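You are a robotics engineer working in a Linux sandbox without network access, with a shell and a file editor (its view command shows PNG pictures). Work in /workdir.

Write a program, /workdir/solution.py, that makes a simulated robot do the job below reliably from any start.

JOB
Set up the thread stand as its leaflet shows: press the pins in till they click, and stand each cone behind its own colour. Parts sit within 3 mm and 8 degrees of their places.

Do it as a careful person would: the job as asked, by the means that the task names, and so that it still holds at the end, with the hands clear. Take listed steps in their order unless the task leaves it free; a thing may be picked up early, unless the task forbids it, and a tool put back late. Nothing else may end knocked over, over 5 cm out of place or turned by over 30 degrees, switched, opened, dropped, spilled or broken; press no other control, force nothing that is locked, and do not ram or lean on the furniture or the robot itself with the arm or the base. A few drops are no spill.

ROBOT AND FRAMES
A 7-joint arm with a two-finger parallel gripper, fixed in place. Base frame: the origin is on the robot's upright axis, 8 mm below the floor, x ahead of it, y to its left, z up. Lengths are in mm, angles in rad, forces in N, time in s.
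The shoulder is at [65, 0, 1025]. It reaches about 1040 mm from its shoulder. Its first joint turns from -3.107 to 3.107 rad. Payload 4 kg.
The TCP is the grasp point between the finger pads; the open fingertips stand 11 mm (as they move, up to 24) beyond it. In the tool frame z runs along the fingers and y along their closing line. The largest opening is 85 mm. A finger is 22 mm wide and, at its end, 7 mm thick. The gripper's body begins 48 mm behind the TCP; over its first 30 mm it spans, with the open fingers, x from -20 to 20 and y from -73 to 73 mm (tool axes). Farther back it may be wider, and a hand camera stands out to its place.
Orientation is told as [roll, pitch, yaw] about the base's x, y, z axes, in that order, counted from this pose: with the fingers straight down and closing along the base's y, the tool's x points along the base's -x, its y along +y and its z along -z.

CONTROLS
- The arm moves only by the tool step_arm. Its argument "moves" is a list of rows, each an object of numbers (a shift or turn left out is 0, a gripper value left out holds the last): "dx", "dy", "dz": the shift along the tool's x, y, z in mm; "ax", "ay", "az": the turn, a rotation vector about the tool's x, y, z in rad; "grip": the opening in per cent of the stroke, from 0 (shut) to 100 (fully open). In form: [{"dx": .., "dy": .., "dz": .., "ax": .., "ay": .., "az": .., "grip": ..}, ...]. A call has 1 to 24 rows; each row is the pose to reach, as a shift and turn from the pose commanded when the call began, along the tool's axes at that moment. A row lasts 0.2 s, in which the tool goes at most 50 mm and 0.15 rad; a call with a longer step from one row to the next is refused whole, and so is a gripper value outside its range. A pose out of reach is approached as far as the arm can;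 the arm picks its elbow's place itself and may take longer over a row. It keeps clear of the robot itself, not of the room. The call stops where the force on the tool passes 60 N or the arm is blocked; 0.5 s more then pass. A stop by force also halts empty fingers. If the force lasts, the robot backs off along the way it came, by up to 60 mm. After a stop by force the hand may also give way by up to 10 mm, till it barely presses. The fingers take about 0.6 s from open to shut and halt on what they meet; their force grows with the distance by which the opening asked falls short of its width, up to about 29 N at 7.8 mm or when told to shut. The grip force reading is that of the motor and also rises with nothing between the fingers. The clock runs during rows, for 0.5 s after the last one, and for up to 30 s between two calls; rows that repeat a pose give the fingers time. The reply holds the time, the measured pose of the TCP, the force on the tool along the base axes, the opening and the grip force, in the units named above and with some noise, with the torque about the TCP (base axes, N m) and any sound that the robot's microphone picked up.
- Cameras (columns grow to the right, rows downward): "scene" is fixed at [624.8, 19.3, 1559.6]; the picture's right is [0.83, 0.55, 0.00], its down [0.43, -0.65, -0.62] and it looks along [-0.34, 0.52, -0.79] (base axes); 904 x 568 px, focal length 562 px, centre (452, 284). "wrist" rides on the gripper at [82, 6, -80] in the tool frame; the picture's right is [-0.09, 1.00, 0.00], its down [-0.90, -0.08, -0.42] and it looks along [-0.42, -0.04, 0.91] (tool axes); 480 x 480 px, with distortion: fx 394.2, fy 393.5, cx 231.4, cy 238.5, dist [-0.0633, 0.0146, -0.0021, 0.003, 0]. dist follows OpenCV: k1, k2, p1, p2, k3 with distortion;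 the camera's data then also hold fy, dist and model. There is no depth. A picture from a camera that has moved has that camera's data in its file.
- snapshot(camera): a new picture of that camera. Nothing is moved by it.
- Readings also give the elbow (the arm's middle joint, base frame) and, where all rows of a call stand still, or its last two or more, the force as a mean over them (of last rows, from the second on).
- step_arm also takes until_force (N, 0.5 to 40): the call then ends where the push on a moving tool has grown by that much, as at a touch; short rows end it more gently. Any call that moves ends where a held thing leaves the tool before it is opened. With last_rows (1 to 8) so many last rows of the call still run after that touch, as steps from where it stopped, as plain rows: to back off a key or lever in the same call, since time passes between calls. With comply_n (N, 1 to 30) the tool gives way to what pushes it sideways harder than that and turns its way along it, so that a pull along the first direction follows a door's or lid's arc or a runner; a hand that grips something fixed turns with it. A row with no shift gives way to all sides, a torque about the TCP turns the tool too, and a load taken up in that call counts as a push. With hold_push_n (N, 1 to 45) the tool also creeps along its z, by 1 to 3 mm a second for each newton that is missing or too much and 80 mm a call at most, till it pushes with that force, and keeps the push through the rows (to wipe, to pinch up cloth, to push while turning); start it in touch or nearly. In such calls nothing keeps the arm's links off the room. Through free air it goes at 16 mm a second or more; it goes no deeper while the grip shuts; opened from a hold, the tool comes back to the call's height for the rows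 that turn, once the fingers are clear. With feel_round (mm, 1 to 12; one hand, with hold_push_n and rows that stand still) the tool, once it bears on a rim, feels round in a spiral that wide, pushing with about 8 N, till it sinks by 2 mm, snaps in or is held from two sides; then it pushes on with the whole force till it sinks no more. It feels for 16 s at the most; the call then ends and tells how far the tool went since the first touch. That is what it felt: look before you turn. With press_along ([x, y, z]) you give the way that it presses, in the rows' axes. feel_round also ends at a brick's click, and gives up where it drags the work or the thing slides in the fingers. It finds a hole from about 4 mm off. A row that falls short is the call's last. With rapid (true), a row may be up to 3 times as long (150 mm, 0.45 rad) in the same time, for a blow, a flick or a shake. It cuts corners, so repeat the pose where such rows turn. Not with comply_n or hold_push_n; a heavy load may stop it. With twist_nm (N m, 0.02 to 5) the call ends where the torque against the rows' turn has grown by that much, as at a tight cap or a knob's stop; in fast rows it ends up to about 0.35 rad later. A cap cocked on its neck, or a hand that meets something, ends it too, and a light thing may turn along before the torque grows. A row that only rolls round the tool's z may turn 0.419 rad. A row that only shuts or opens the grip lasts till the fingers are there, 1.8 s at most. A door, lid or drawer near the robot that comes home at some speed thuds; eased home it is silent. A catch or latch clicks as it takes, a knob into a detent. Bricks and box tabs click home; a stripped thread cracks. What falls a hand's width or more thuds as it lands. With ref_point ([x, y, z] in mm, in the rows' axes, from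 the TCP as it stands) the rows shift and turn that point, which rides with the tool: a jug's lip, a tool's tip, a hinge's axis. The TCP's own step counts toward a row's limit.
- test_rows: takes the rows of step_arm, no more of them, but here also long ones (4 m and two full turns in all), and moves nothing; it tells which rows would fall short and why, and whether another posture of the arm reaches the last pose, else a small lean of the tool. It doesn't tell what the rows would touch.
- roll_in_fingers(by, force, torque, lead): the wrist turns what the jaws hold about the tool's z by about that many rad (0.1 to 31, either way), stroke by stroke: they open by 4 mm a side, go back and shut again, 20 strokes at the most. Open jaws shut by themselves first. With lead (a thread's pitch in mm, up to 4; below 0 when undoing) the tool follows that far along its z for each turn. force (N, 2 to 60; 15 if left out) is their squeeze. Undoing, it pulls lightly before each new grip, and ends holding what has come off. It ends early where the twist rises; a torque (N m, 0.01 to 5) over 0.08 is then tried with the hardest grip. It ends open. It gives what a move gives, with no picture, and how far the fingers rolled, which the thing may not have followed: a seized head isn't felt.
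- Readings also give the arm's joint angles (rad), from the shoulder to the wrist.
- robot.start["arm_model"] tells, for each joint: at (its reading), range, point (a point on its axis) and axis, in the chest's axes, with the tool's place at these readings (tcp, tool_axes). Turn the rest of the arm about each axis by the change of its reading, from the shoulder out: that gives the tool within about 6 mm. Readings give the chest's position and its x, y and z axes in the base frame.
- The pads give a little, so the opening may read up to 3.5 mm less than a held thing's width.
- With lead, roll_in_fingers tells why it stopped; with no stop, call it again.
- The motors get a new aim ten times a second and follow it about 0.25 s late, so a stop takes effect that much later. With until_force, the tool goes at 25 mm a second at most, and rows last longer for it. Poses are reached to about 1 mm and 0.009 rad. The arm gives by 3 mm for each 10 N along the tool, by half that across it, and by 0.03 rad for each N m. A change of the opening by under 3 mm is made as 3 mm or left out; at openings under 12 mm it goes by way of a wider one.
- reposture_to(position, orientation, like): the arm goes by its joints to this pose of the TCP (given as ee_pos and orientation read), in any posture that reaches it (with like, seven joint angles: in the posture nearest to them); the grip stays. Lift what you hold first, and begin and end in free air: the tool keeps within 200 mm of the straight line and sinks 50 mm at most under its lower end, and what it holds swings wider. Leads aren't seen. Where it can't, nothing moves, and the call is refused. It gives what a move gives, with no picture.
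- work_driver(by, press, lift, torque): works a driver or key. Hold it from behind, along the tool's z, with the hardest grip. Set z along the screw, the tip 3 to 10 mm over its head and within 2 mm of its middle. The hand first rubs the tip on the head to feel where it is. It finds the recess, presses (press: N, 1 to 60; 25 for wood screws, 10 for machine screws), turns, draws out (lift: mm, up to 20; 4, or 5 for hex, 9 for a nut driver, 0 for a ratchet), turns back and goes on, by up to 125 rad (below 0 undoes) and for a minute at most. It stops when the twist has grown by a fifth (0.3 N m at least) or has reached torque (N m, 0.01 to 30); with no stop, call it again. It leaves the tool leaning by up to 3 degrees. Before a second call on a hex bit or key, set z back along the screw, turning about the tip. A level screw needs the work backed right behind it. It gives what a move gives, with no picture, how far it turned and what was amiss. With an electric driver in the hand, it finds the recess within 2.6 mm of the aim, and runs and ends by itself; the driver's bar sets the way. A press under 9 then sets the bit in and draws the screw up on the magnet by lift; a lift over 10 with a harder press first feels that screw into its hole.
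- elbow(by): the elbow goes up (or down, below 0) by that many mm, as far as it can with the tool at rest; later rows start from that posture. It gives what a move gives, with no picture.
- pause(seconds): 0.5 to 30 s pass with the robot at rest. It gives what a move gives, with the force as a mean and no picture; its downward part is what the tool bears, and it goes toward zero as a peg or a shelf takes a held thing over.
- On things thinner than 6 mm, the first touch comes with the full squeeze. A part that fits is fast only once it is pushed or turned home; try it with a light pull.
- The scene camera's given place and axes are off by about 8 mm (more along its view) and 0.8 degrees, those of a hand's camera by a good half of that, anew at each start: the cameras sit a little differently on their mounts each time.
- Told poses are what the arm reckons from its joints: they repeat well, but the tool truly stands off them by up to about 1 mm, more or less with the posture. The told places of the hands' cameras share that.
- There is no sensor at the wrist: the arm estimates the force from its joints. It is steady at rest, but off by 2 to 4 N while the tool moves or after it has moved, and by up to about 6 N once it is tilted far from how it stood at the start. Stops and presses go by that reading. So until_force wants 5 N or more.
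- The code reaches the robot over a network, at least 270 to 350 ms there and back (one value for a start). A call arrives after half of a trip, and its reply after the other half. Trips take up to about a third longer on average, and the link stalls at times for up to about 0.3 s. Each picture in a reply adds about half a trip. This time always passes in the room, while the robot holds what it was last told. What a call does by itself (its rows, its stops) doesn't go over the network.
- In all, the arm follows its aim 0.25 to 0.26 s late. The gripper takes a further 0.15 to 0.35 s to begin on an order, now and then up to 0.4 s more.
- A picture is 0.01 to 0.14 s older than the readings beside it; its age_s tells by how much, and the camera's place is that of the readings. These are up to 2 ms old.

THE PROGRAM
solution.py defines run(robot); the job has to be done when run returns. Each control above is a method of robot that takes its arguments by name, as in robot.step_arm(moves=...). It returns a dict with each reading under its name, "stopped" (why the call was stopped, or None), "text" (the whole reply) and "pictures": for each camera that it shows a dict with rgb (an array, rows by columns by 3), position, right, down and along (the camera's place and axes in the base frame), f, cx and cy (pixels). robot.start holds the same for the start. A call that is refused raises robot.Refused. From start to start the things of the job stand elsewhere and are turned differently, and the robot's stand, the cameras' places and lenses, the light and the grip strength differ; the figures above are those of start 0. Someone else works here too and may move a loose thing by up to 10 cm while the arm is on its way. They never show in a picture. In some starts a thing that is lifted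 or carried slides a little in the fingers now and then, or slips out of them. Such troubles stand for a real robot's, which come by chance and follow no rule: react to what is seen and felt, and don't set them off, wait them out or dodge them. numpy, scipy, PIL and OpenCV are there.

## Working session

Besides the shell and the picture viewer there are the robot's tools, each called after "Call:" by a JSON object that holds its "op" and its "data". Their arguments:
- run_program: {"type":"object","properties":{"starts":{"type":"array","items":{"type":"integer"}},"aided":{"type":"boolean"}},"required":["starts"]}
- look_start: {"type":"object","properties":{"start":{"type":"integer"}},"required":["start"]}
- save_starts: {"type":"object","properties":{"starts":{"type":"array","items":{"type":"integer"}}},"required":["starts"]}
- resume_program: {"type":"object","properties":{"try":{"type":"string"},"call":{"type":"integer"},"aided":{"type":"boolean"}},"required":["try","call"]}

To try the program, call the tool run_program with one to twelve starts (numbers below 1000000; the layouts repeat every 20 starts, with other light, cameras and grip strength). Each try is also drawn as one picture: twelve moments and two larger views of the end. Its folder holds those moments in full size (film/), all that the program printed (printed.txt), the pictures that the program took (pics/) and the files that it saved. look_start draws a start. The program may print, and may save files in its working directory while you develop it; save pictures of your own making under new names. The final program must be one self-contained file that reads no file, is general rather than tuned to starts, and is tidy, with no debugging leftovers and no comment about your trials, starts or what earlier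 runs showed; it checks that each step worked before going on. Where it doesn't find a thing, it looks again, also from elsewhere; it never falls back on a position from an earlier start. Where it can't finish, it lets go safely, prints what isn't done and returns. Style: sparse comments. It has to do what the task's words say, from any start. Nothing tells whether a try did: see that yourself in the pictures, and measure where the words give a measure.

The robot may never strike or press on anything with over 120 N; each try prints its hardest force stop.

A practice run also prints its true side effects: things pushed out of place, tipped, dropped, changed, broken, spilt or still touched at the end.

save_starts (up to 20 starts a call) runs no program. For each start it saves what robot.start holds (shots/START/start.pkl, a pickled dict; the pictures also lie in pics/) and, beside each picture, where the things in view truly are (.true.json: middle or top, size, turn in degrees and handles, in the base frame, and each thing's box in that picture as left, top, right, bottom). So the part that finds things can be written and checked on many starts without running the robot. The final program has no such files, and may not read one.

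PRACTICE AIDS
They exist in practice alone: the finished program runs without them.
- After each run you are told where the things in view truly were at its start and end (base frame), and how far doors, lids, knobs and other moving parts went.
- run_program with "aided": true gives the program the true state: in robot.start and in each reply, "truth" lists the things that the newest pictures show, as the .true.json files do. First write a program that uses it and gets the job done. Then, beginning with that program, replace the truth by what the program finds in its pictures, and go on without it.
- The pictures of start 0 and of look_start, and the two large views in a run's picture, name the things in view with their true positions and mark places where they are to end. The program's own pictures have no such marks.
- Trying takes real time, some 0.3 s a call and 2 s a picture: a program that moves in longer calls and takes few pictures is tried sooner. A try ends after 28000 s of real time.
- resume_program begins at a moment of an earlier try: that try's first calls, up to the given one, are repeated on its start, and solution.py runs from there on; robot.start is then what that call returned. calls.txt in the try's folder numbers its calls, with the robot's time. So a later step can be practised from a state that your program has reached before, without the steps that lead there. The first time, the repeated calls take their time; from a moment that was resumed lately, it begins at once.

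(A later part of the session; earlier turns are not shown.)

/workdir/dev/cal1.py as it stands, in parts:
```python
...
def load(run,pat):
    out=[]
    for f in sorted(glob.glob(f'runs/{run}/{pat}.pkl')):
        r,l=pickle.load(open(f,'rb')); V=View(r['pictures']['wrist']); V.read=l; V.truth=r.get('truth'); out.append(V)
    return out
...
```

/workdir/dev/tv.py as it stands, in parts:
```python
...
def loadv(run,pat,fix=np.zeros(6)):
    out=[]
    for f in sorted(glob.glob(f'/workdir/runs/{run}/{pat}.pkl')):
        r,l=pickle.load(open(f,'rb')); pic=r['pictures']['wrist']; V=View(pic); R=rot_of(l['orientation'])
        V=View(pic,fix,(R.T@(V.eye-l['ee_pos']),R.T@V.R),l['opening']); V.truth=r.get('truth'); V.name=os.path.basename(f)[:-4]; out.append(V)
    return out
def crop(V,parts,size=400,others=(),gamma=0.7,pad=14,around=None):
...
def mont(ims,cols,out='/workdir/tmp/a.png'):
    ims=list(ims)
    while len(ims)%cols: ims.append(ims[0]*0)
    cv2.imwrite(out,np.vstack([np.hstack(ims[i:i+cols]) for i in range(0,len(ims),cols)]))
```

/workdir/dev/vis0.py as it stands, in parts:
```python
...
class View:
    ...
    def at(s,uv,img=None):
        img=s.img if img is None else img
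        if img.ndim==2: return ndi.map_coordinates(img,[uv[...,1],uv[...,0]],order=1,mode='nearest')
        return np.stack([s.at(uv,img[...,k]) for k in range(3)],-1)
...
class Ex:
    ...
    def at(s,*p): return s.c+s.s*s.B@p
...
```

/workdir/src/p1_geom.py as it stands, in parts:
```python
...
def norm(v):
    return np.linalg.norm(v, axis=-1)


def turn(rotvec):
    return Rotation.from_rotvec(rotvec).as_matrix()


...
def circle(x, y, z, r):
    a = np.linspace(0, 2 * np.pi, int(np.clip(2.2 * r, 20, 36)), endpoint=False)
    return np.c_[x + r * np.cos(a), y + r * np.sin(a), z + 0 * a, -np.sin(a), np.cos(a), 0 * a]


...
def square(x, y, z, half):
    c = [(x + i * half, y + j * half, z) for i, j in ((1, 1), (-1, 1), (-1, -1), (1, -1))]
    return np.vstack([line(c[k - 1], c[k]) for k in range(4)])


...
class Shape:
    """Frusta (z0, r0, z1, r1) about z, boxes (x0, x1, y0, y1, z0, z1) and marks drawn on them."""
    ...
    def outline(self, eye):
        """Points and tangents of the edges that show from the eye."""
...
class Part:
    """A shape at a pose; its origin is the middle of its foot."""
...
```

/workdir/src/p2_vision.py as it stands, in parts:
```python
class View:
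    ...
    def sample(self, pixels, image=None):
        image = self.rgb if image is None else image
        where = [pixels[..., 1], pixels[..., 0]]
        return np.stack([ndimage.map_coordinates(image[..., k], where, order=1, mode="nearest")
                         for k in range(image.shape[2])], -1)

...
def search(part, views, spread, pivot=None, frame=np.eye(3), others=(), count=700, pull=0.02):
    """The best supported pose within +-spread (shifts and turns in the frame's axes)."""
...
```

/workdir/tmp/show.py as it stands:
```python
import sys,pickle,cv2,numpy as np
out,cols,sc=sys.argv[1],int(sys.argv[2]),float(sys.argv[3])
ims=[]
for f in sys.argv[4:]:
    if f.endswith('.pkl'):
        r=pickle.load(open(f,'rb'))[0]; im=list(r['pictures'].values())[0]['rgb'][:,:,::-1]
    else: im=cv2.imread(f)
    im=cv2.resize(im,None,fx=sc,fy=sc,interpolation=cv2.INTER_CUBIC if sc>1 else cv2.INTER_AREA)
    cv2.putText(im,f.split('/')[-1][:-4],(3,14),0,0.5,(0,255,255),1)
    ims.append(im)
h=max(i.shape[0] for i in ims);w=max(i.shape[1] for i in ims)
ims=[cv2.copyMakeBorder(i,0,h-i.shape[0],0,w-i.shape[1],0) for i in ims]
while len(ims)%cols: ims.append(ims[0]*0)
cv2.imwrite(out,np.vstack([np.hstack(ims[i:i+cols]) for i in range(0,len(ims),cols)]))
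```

View /workdir/tmp/a.png

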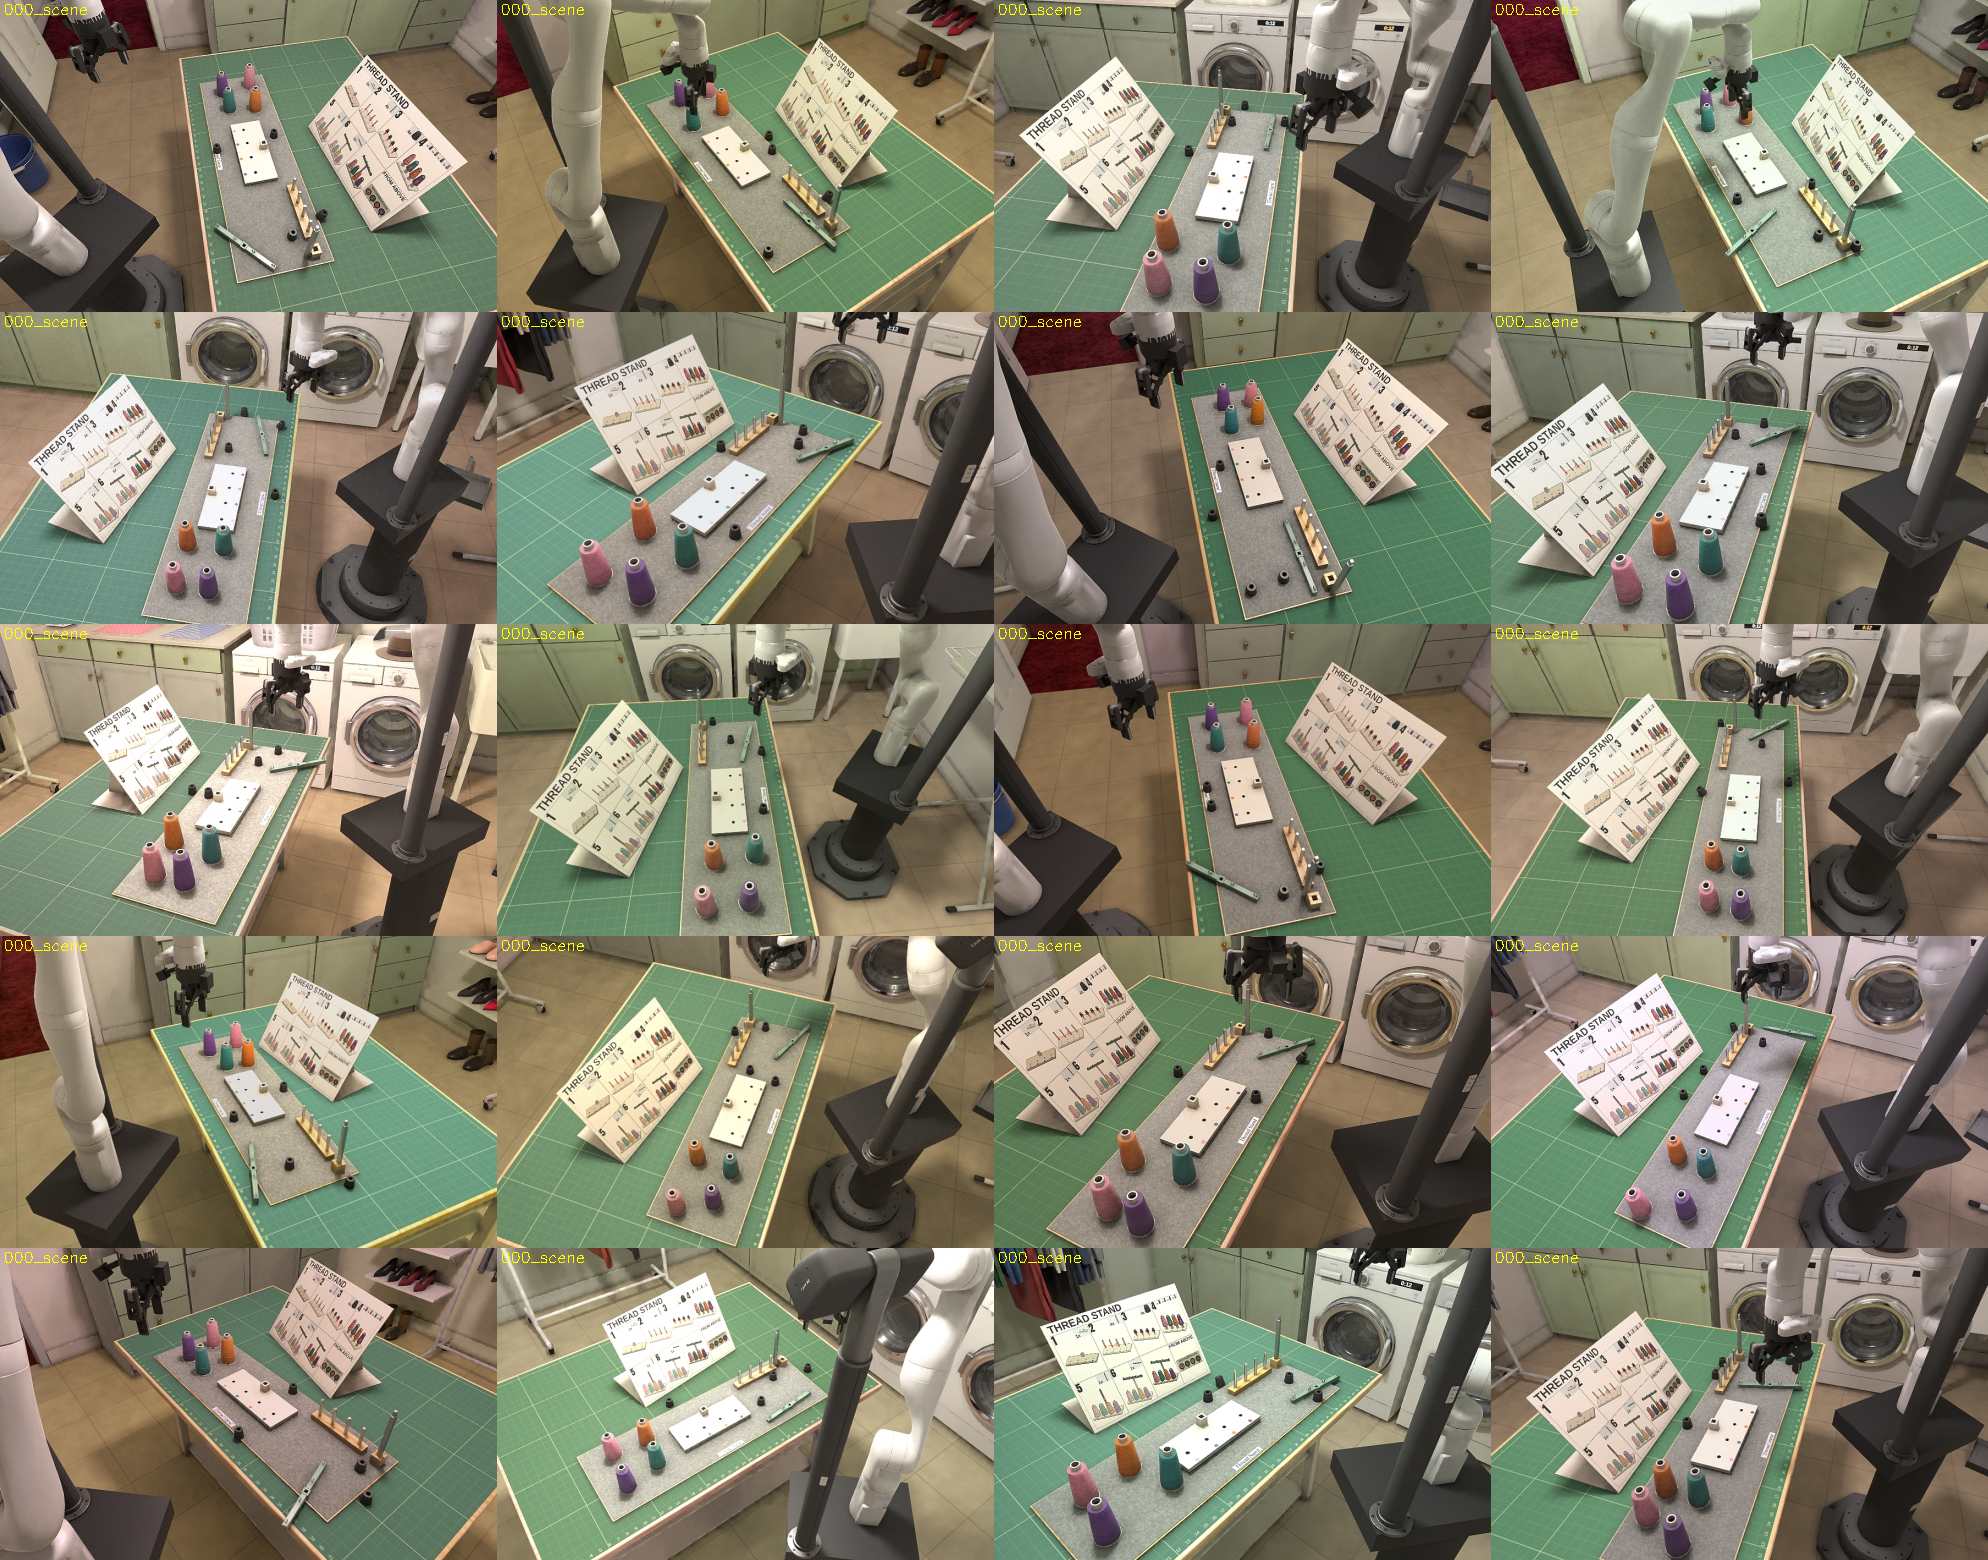

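```bash
cd /workdir && ls runs/011_start1 runs/010_start1 runs/008_start1 | tr '\n' ' '; python tmp/show.py tmp/a.png 4 1 runs/011_start1/bar*.pkl runs/011_start1/mas*.pkl; python -c "import cv2,scipy,numpy;print(cv2.__version__,scipy.__version__,numpy.__version__)"
```

```text
runs/008_start1: cal00.pkl cal01.pkl cal02.pkl cal03.pkl cal04.pkl calib.pkl calls.txt film film.png pics pin0a.pkl pin0b.pkl pin0c.pkl pin0d.pkl pin0e.pkl pin0f.pkl pin0g.pkl pin0h.pkl pin0i.pkl pin0j.pkl pin1a.pkl pin1b.pkl pin1c.pkl pin1d.pkl pin1e.pkl pin1f.pkl pin1g.pkl pin1h.pkl pin1i.pkl pin1j.pkl printed.txt solution.py  runs/010_start1: cal00.pkl cal01.pkl cal02.pkl cal03.pkl cal04.pkl calib.pkl calls.txt film film.png hol0a.pkl hol0b.pkl hol0c.pkl hol0d.pkl hol0e.pkl hol0f.pkl hol1a.pkl hol1b.pkl hol1c.pkl hol1d.pkl hol1e.pkl hol1f.pkl hol2a.pkl hol2b.pkl hol2c.pkl hol2d.pkl hol2e.pkl hol2f.pkl hol3a.pkl hol3b.pkl hol3c.pkl hol3d.pkl hol3e.pkl hol3f.pkl pics pin0g.pkl pin1g.pkl pin2g.pkl pin3g.pkl printed.txt solution.py  runs/011_start1: bara.pkl bara2.pkl barb.pkl bard.pkl bare.pkl barf.pkl cal00.pkl cal01.pkl cal02.pkl cal03.pkl cal04.pkl calib.pkl calls.txt cona.pkl conb.pkl end.pkl film film.png masa.pkl masb.pkl masc.pkl masc2.pkl masd.pkl mase.pkl masf.pkl masg.pkl mash.pkl pics printed.txt solution.py 4.12.0 1.16.1 2.3.5
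```

View /workdir/tmp/a.png

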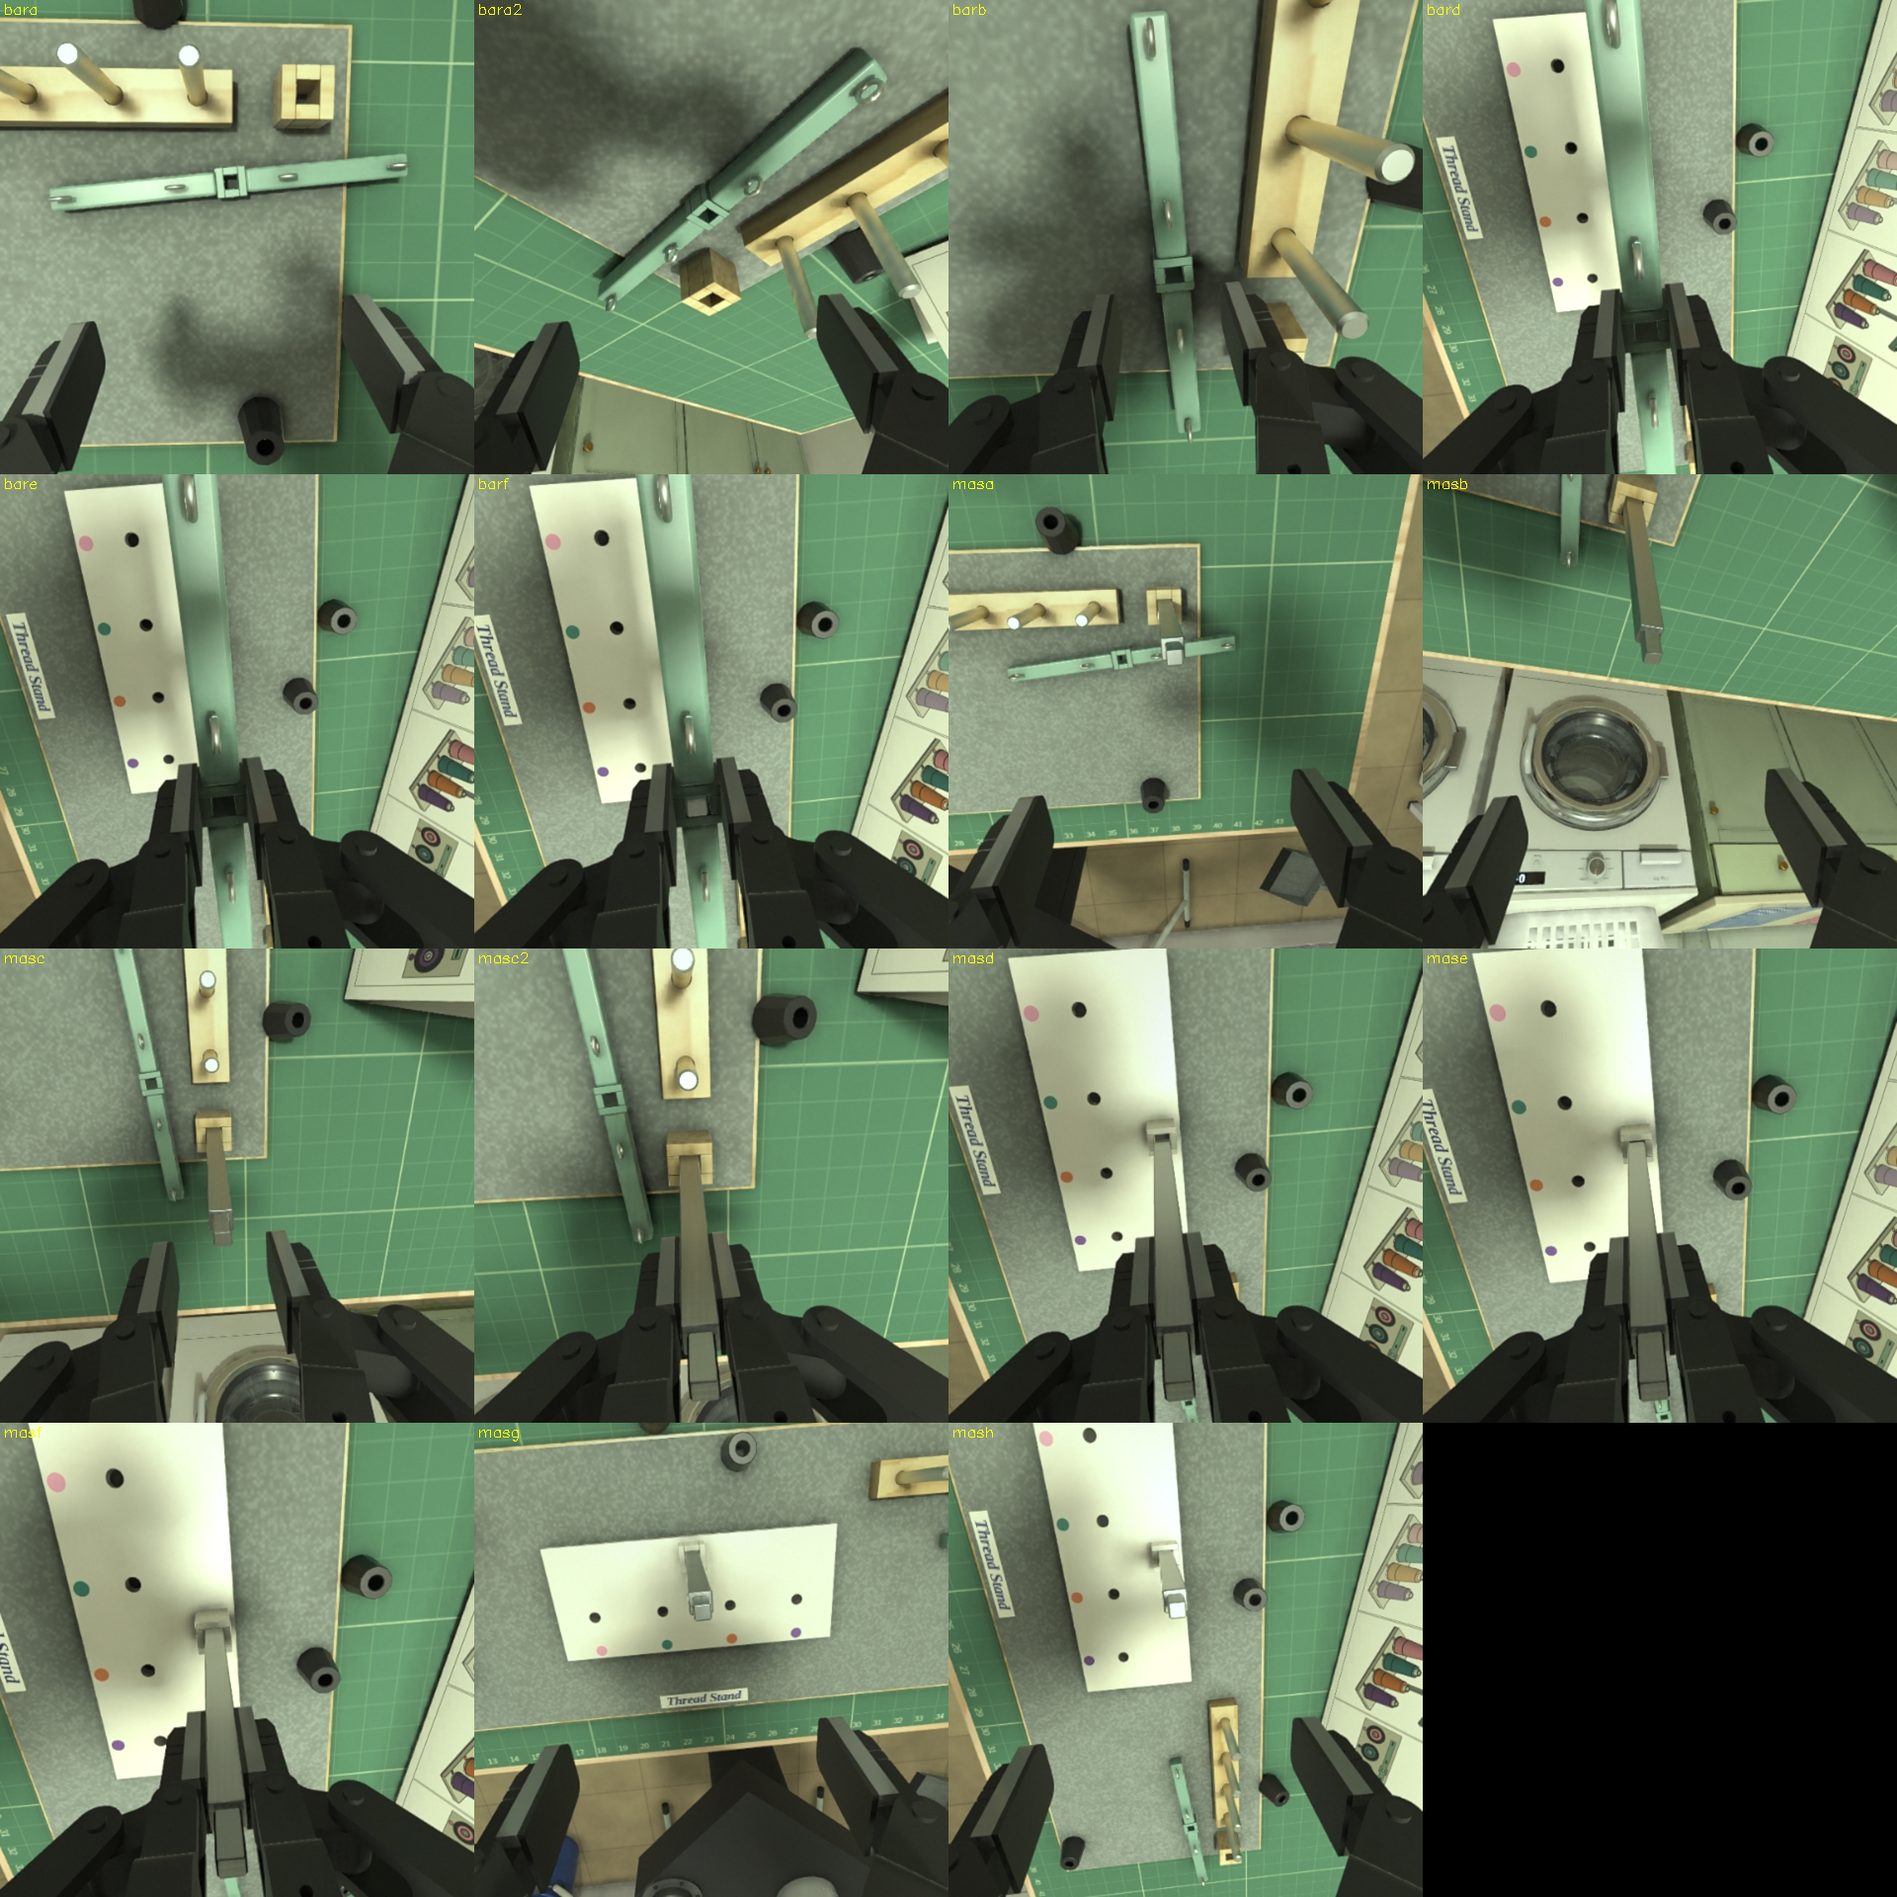

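```bash
cd /workdir && cat > dev/t2.py <<'EOF'
from tv import *
fix,s,a,c=pickle.load(open('/workdir/runs/011_start1/calib.pkl','rb')); ims=[]
def sup(P,Vs):
    o=[]
    for V in Vs:
        pts,px,n=V.outline(P)
        if len(pts)==0: continue
        g=(V.sample(px+0.7*n,V.smooth)-V.sample(px-0.7*n,V.smooth)); m=V.sample(px,V.smooth).mean(1)
        o.append(np.sqrt(norm(g)/(20+m)))
    return np.concatenate(o).mean()
def T(kind,mk,x,insts,rng_,around=None,sig=None):
    x=np.array(x,float); Ps=[]
    for xy,yaw,Vs,z in insts:
        P=Part(kind,s,[*xy,c[2]+z*s],turn(Z*np.radians(yaw))); P.shape=mk(*x); Ps.append(P)
    r=0.1*(kind in('mast','bar'))
    for it in range(3):
        for i,(xy,yaw,Vs,z) in enumerate(insts):
            P=Ps[i]; P.shape=mk(*x)
            if kind!='rack':
                if it==0: P=search(P,Vs,[3,3,0,0,0,r/3])
                Ps[i]=fit(P,Vs,[9,9,.01,.01,.01,r])
        for k in range(len(x)):
            ts=np.linspace(-1,1,21)*rng_[k]/(1+it); sc=[]
            for t in ts:
                y=x.copy(); y[k]+=t; sh=mk(*y)
                for P in Ps: P.shape=sh
                sc.append(sum(sup(P,i[2]) for P,i in zip(Ps,insts)))
            x[k]+=ts[np.argmax(sc)]
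        print(kind,x,[round(P.score,2) for P in Ps],max(sc))
    for P,i in zip(Ps,insts):
        P.shape=mk(*x)
        for V in i[2][:3]: ims.append(crop(V,[P],320,around=None if around is None else P.at(around)))
L=lambda r,p:loadv(r,p,fix)
T('cone',lambda r0,h0,r1,r2,h,r3,rh:Shape(rounds=[(0,r0,h0,r0),(h0,r1,h,r2),(h,r3+.5,110,r3)],marks=[circle(0,0,110,rh)]),[28,2,27,18,100,10,7],[((104,588),0,L('011_start1','con?'),0)],[1,1,1.5,1.5,4,1,1])
sk=c+s*turn(Z*a)@[0,39,0]
T('mast',lambda a,b,h:Shape(boxes=[(-a,a,-a,a,0,h),(-b,b,-b,b,h,186)]),[6,4,170],[((650,226),-43,L('011_start1','mas[ac]'),0),(sk[:2],np.degrees(a),L('011_start1','mas[fgh]'),18)],[.5,1,3],around=[[-9,-9,165],[9,9,165],[0,0,190]])
T('bar',lambda w,h,hw,hh,ho,z0:Shape(boxes=[(-108,-hw,-w,w,z0,h),(hw,108,-w,w,z0,h),(-hw,hw,-hw,hw,0,hh)],marks=[square(0,0,hh,ho)]),[7,14,9,16,4.5,0],[((589,222),-40,L('011_start1','bar[ab]*'),0)],[1,2,1,2,1,.01],around=[[-40,-9,0],[40,9,16]])
T('holder',lambda r0,r1,rh:Shape(rounds=[(0,r0,30,r1)],marks=[circle(0,0,30,rh)]),[15.2,11.4,5.8],[((493,101),0,L('010_start1','hol3[ab]'),0)],[1,1,1])
T('rack',lambda x0,x1,w,h,b,bh,ho:Shape(boxes=[(x0,x1,90-w,90+w,0,h),(394-b,394+b,90-b,90+b,0,bh)],marks=[square(394,90,bh,ho)]),[161,361,16,14,15,30,6.5],[(c[:2],np.degrees(a),L('011_start1','bar[ab]*')+L('010_start1','hol2a')+L('011_start1','mas[ac]')+L('008_start1','pin0[ab]'),0)],[5,5,3,5,3,8,1])
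mont(ims,6)
EOF
cd dev && time python t2.py
```

```text
cone [27.    2.3  26.7  18.45 98.8  10.2   6.9 ] [np.float64(0.55)] 0.55469877
cone [26.5   1.8  26.7  18.52 98.4  10.15  6.9 ] [np.float64(0.57)] 0.58574563
cone [26.5   1.57 26.65 18.62 98.4  10.15  6.9 ] [np.float64(0.61)] 0.58671767
mast [  5.7   3.4 170. ] [np.float64(0.43), np.float64(0.45)] 0.8656454
mast [  5.65   3.4  170.45] [np.float64(0.54), np.float64(0.48)] 0.9225327
mast [  5.68   3.37 170.45] [np.float64(0.55), np.float64(0.49)] 0.92442167
bar [ 6.9  13.6   8.9  15.2   4.1   0.01] [np.float64(0.52)] 0.59209865
bar [ 6.95 13.8   8.85 14.7   4.1   0.01] [np.float64(0.58)] 0.60341704
bar [ 6.92 13.67  8.92 14.7   4.1   0.02] [np.float64(0.61)] 0.60647434
holder [14.9 11.5  5.3] [np.float64(0.56)] 0.5548905
holder [14.8  11.35  5.2 ] [np.float64(0.57)] 0.5539103
holder [14.83 11.35  5.23] [np.float64(0.55)] 0.5547264
rack [166.  356.   13.3  15.   16.2  29.2   5.6] [0.0] 0.37513378
rack [168.5  355.25  13.45  16.    16.2   29.2    5.1 ] [0.0] 0.39458174
rack [170.17 354.92  13.65  17.33  16.2   28.93   5.03] [0.0] 0.40793592
real	0m9.258s
user	0m9.138s
sys	0m0.219s
```

View /workdir/tmp/a.png

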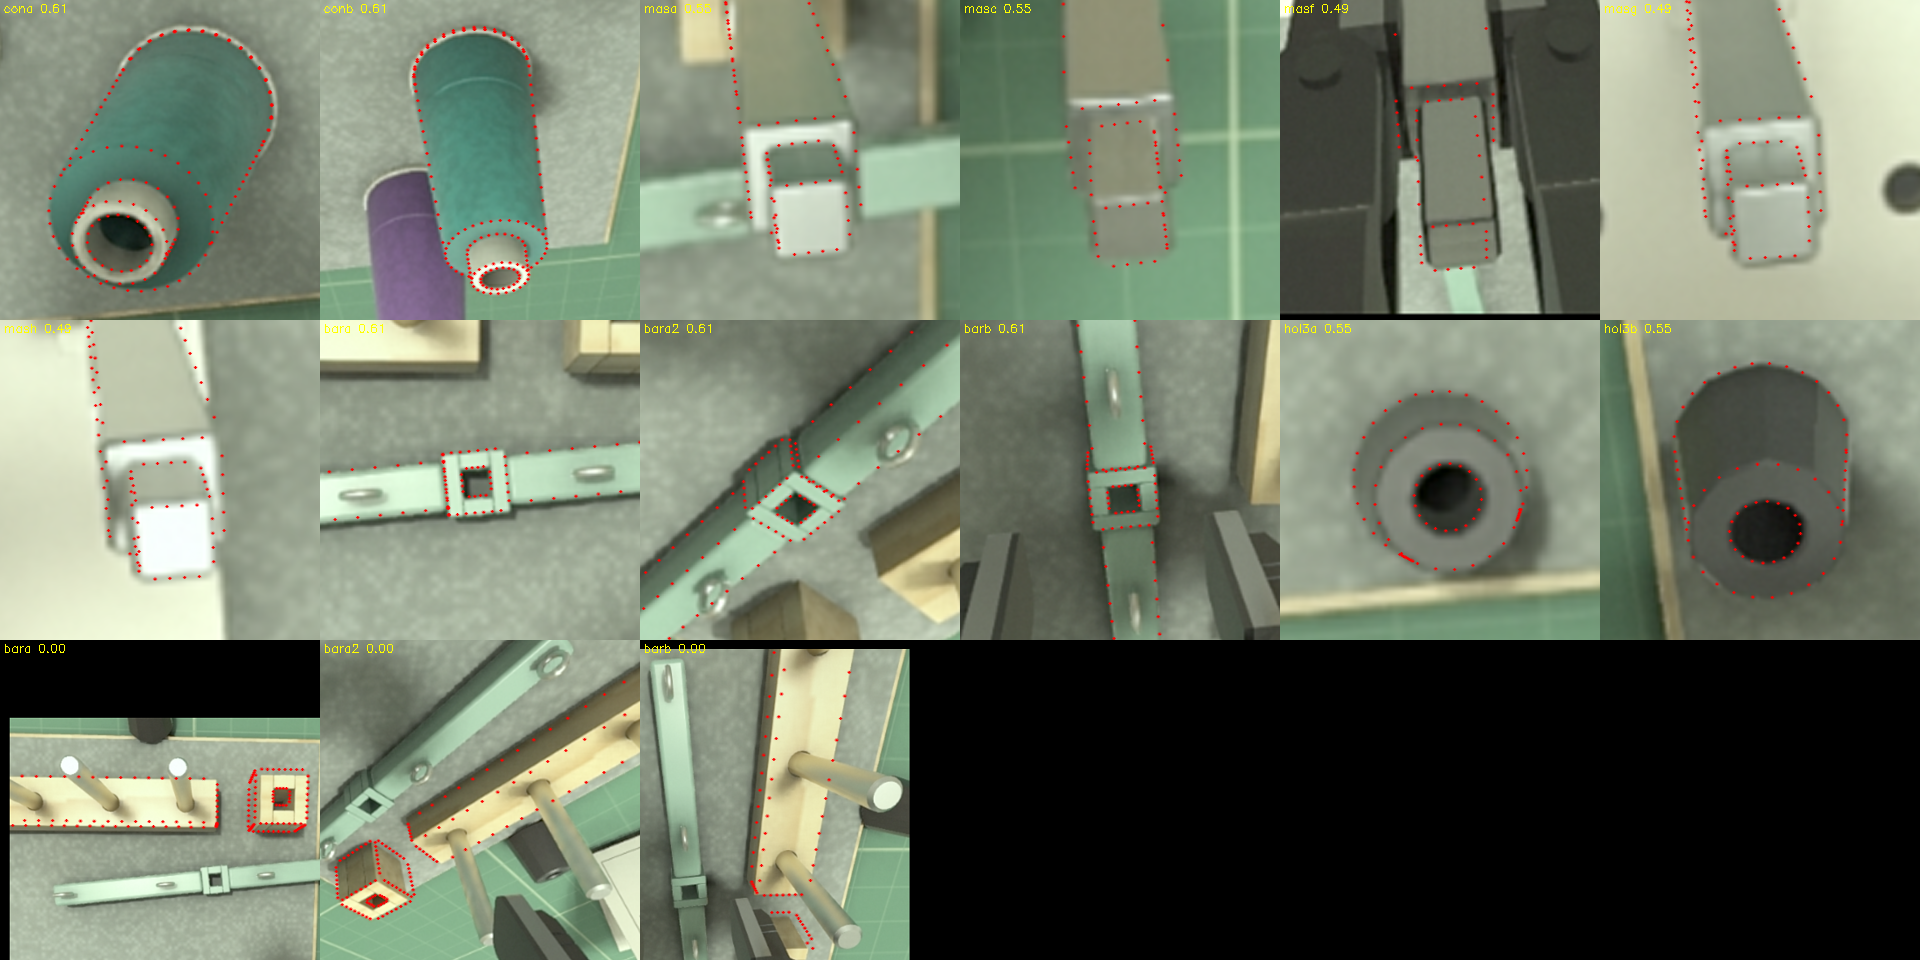

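```bash
cd /workdir && grep -h err runs/00[6-9]_start1/printed.txt | head -40; cut -c1-330 runs/010_start1/printed.txt | head -50
```

```text
   err [ 78.47 -28.91 -25.62] [  -25.01   -39.16 -2471.67]
   err [104.97 -69.41  -8.62] [  -7.49  -12.87 -964.25]
   err [104.97 -69.51  -9.12] [  -9.47  -12.22 -964.23]
   err [104.97 -69.51 -49.02] [  -9.47  -12.22 -964.23]
   err [104.97 -69.51 -49.02] [  -9.47  -12.22 -964.23]
   err [104.97 -69.51 -49.02] [  -9.47  -12.22 -964.23]
   err [-438.36  336.87 -130.06] [  -24.28   -40.37 -2893.75]
   err [-492.26  407.47 -108.76] [  -11.29   -29.01 -2424.99]
   err [-492.46  384.47 -104.36] [   -5.43   -21.15 -2334.14]
   err [-192.5   240.82  -23.72] [ -21.22   10.79 2719.79]
   err [-232.9   262.12  -20.32] [ -18.97   17.11 2306.69]
   err [ 88.7  402.52  -0.82] [5.05 7.71 0.71]
   err [-235.5   270.12  -41.62] [  14.6     8.63 -665.21]
   err [116.6  204.82   4.08] [-1.43 -1.4  -7.28]
   err [152.4  -28.98   2.98] [-1.43 -1.4   0.72]
   err [-203.05  439.31  -34.76] [  13.23   15.02 -667.22]
   err [228.65 221.11   8.54] [-0.03 -2.83 -6.29]
   err [186.05 -94.09   2.54] [-1.47 -4.22  2.71]
   err [ 0.04  0.25 -0.16] [0.   0.   3.72]
   err [-0.06  0.05  0.74] [ 0.    0.   -5.28]
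   err [ 0.04 -0.05 -0.36] [0.   0.   2.72]
   err [ 0.64  0.25 -0.36] [0.   0.   2.72]
   err [-0.46  0.35  0.64] [ 0.    0.   -5.28]
   err [-0.26 -0.75 -0.36] [0.   0.   2.72]
   err [0.14 0.5  0.37] [0.   0.   3.72]
   err [ 0.14 -0.6   0.47] [ 0.    0.   -5.28]
   err [ 0.24  0.6  -0.83] [0.   0.   3.72]
   err [-0.28 -0.46 -0.06] [ 2.83 -0.04 -5.28]
   err [-0.58  0.54 -0.16] [ 2.11 -0.74  3.72]
   err [ 0.62 -0.16 -0.26] [ 2.11 -0.74  3.72]
   err [-0.88  0.14  0.24] [ 2.11 -0.74  3.72]
   err [ 0.02 -0.06 -0.06] [ 2.83 -0.04 -5.28]
   err [ 0.22 -0.46  0.04] [-1.44 -1.39 -0.28]
   err [-0.69  0.51  0.27] [ 2.09 -2.15 -0.28]
   err [-0.39 -0.59  0.17] [ 2.09 -2.15 -0.28]
   err [ 0.51  0.71 -0.13] [ 1.5   5.63 -0.29]
rms 0.10486378852426172
stopped stopped in row 1: it sank and bears again, or is held from two sides; the commanded pose is now the measured one
pin z71.9 t55.5 p[249.5, 498.6, 824.7] o[-0.002, 0.002, -0.799] F[-0.8, 1.5, -0.8] T[-0.32, 0.06, -0.27] w9.6 g34.2 stop:stopped in row 1: it sank and bears again, or is held from two sides; the commanded pose is now the measured one {'mean force': [0.93, -0.65, 7.8], 'the tool went since the first touch': [-0.3, 1.8, -11.7], 'h
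stopped stopped in row 1: it sank and bears again, or is held from two sides; the commanded pose is now the measured one
pin z71.6 t85.0 p[294.2, 453.4, 824.4] o[-0.011, 0.002, -0.799] F[0.4, 1.0, -1.9] T[-0.15, 0.32, -0.29] w9.6 g34.0 stop:stopped in row 1: it sank and bears again, or is held from two sides; the commanded pose is now the measured one {'mean force': [0.92, -0.63, 8.98], 'the tool went since the first touch': [-0.8, 1.2, -12.4], 'h
stopped stopped in row 1: it sank and bears again, or is held from two sides; the commanded pose is now the measured one
pin z72.1 t112.7 p[337.3, 409.1, 824.9] o[-0.007, -0.002, -0.796] F[0.4, 1.2, 0.3] T[-0.18, 0.18, -0.4] w9.6 g34.2 stop:stopped in row 1: it sank and bears again, or is held from two sides; the commanded pose is now the measured one {'mean force': [0.2, 0.12, 7.96], 'the tool went since the first touch': [-1.6, 1.6, -11.9], 'hea
stopped stopped in row 1: it sank and bears again, or is held from two sides; the commanded pose is now the measured one
pin z74.6 t138.8 p[382.1, 363.2, 827.4] o[-0.012, 0.002, -0.799] F[2.9, -1.4, -1.5] T[0.28, 0.66, -0.26] w9.3 g33.8 stop:stopped in row 1: it sank and bears again, or is held from two sides; the commanded pose is now the measured one {'mean force': [-0.44, -0.57, 9.01], 'the tool went since the first touch': [-0.3, 0.5, -10.5], 
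grip z23.9 t161.5 p[419.2, 558.0, 776.7] o[0.004, 0.0, -0.799] F[0.5, 0.1, 0.1] T[-0.25, 0.33, -0.3] w27.3 g33.5 stop:None {'mean force': [0.22, -0.06, -1.02]}
{'name': 'cone holder', 'centre': [251.0, 499.0, 872.0], 'size': [30.0, 30.0, 29.0], 'yaw': 44.0, 'tilt': 0, 'foot_top_z': [858.0, 887.0]}
down z101.6 t173.9 p[250.9, 497.9, 854.4] o[0.004, 0.0, -0.799] F[-0.2, -0.5, -1.8] T[0.01, 0.24, -0.15] w27.3 g34.3 stop:None {}
stopped stopped in row 13: the force on the tool changed by as much as was asked; the commanded pose now lies on the row's line, as far along as the tool got
down z48.7 t177.3 p[251.0, 498.1, 801.5] o[0.004, 0.0, -0.798] F[1.0, 0.3, -0.3] T[-0.02, 0.37, -0.25] w27.3 g33.7 stop:stopped in row 13: the force on the tool changed by as much as was asked; the commanded pose now lies on the row's line, as far along as the tool got {'stopped in row 13': "the force on the tool changed by as m
{'name': 'cone holder', 'centre': [251.0, 498.0, 784.0], 'size': [30.0, 30.0, 29.0], 'yaw': 44.0, 'tilt': 0, 'foot_top_z': [770.0, 799.0]}
grip z29.5 t202.0 p[439.5, 485.0, 782.3] o[0.0, -0.002, -0.798] F[1.7, 3.6, -2.1] T[-0.47, 0.19, -0.37] w27.6 g33.3 stop:None {'mean force': [1.86, 3.68, -2.1]}
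{'name': 'cone holder', 'centre': [294.0, 452.0, 875.0], 'size': [30.0, 30.0, 29.0], 'yaw': 132.0, 'tilt': 0, 'foot_top_z': [861.0, 890.0]}
down z101.7 t214.6 p[294.4, 452.3, 854.5] o[0.0, -0.002, -0.798] F[0.2, 1.2, -1.8] T[-0.11, 0.15, -0.37] w27.6 g33.8 stop:None {}
stopped stopped in row 13: the force on the tool changed by as much as was asked; the commanded pose now lies on the row's line, as far along as the tool got
down z46.7 t218.1 p[294.4, 452.2, 799.5] o[0.0, -0.002, -0.798] F[0.4, 1.1, -0.8] T[-0.18, 0.32, -0.06] w27.6 g34.0 stop:stopped in row 13: the force on the tool changed by as much as was asked; the commanded pose now lies on the row's line, as far along as the tool got {'stopped in row 13': "the force on the tool changed by as 
{'name': 'cone holder', 'centre': [294.0, 452.0, 784.0], 'size': [30.0, 30.0, 29.0], 'yaw': 132.0, 'tilt': 0, 'foot_top_z': [770.0, 799.0]}
grip z25.3 t239.7 p[636.2, 328.5, 778.1] o[-0.002, -0.002, -2.366] F[1.6, 1.4, -1.1] T[-0.2, 0.26, -0.33] w27.3 g33.5 stop:None {'mean force': [1.5, 1.5, -1.2]}
{'name': 'cone holder', 'centre': [339.0, 406.0, 874.0], 'size': [30.0, 30.0, 29.0], 'yaw': 88.0, 'tilt': 20, 'foot_top_z': [853.0, 895.0]}
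stopped stopped in row 3: the force on the tool changed by as much as was asked; the commanded pose now lies on the row's line, as far along as the tool got
down z113.9 t253.4 p[339.0, 407.5, 866.7] o[-0.005, 0.003, -0.799] F[1.8, 0.1, 0.4] T[0.03, 0.27, -0.36] w27.3 g34.1 stop:stopped in row 3: the force on the tool changed by as much as was asked; the commanded pose now lies on the row's line, as far along as the tool got {'stopped in row 3': "the force on the tool changed by as m
feel z112.9 t270.8 p[336.6, 406.8, 865.7] o[0.005, 0.006, -0.813] F[0.8, 0.7, 5.8] T[0.03, 0.3, -0.38] w27.3 g33.5 stop:None {'mean force': [1.13, 1.12, 6.36], 'the tool went since the first touch': [-2.6, -0.7, -0.9]}
stopped stopped in row 3: the force on the tool changed by as much as was asked; the commanded pose now lies on the row's line, as far along as the tool got
down z112.7 t272.2 p[336.3, 406.2, 865.5] o[0.005, 0.002, -0.799] F[2.6, 1.5, -2.5] T[-0.16, 0.43, -0.37] w27.3 g33.8 stop:stopped in row 3: the force on the tool changed by as much as was asked; the commanded pose now lies on the row's line, as far along as the tool got {'stopped in row 3': "the force on the tool changed by as 
{'name': 'cone holder', 'centre': [294.0, 452.0, 784.0], 'size': [30.0, 30.0, 29.0], 'yaw': 132.0, 'tilt': 0, 'foot_top_z': [770.0, 799.0]}
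grip z31.4 t297.1 p[493.4, 100.5, 784.2] o[-0.007, -0.002, -0.796] F[2.4, 1.5, -1.2] T[-0.15, 0.33, -0.39] w27.6 g34.2 stop:None {'mean force': [1.31, 1.26, -1.51]}
{'name': 'cone holder', 'centre': [382.0, 362.0, 871.0], 'size': [30.0, 30.0, 29.0], 'yaw': -99.0, 'tilt': 1, 'foot_top_z': [857.0, 886.0]}
stopped stopped in row 3: the force on the tool changed by as much as was asked; the commanded pose now lies on the row's line, as far along as the tool got
down z115.1 t310.6 p[382.8, 361.5, 867.9] o[-0.005, -0.002, -0.796] F[1.2, 0.8, -0.5] T[-0.17, 0.29, -0.4] w26.7 g34.2 stop:stopped in row 3: the force on the tool changed by as much as was asked; the commanded pose now lies on the row's line, as far along as the tool got {'stopped in row 3': "the force on the tool changed by as
feel z115.1 t328.1 p[384.7, 361.1, 867.9] o[-0.002, 0.0, -0.813] F[1.9, 0.6, 7.2] T[-0.13, 0.51, -0.37] w26.7 g33.6 stop:None {'mean force': [1.32, 0.46, 6.67], 'the tool went since the first touch': [1.5, -1.2, -0.2]}
stopped stopped in row 2: the force on the tool changed by as much as was asked; the commanded pose now lies on the row's line, as far along as the tool got
down z114.6 t329.4 p[384.7, 360.2, 867.4] o[0.004, 0.003, -0.799] F[0.5, -1.2, -0.4] T[0.02, 0.32, -0.23] w26.7 g34.0 stop:stopped in row 2: the force on the tool changed by as much as was asked; the commanded pose now lies on the row's line, as far along as the tool got {'stopped in row 2': "the force on the tool changed by as 
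{'name': 'cone holder', 'centre': [383.0, 361.0, 784.0], 'size': [30.0, 30.0, 29.0], 'yaw': -68.0, 'tilt': 0, 'foot_top_z': [770.0, 799.0]}
Traceback (most recent call last):
  File "solution.py", line 152, in run
    over(p,R,100); X.look(f'con{k}a',p,200,X.a-1.57,0.2)
    ~~~~^^^^^^^^^
  File "solution.py", line 125, in over
    A.go([*A.p[:2],H]); A.go([*p[:2],H],R,grip=grip)
                        ~~~~^^^^^^^^^^^^^^^^^^^^^^^^
  File "solution.py", line 29, in go
    assert not any(k.startswith('out of reach') for k in s.last),s.last['text']
```

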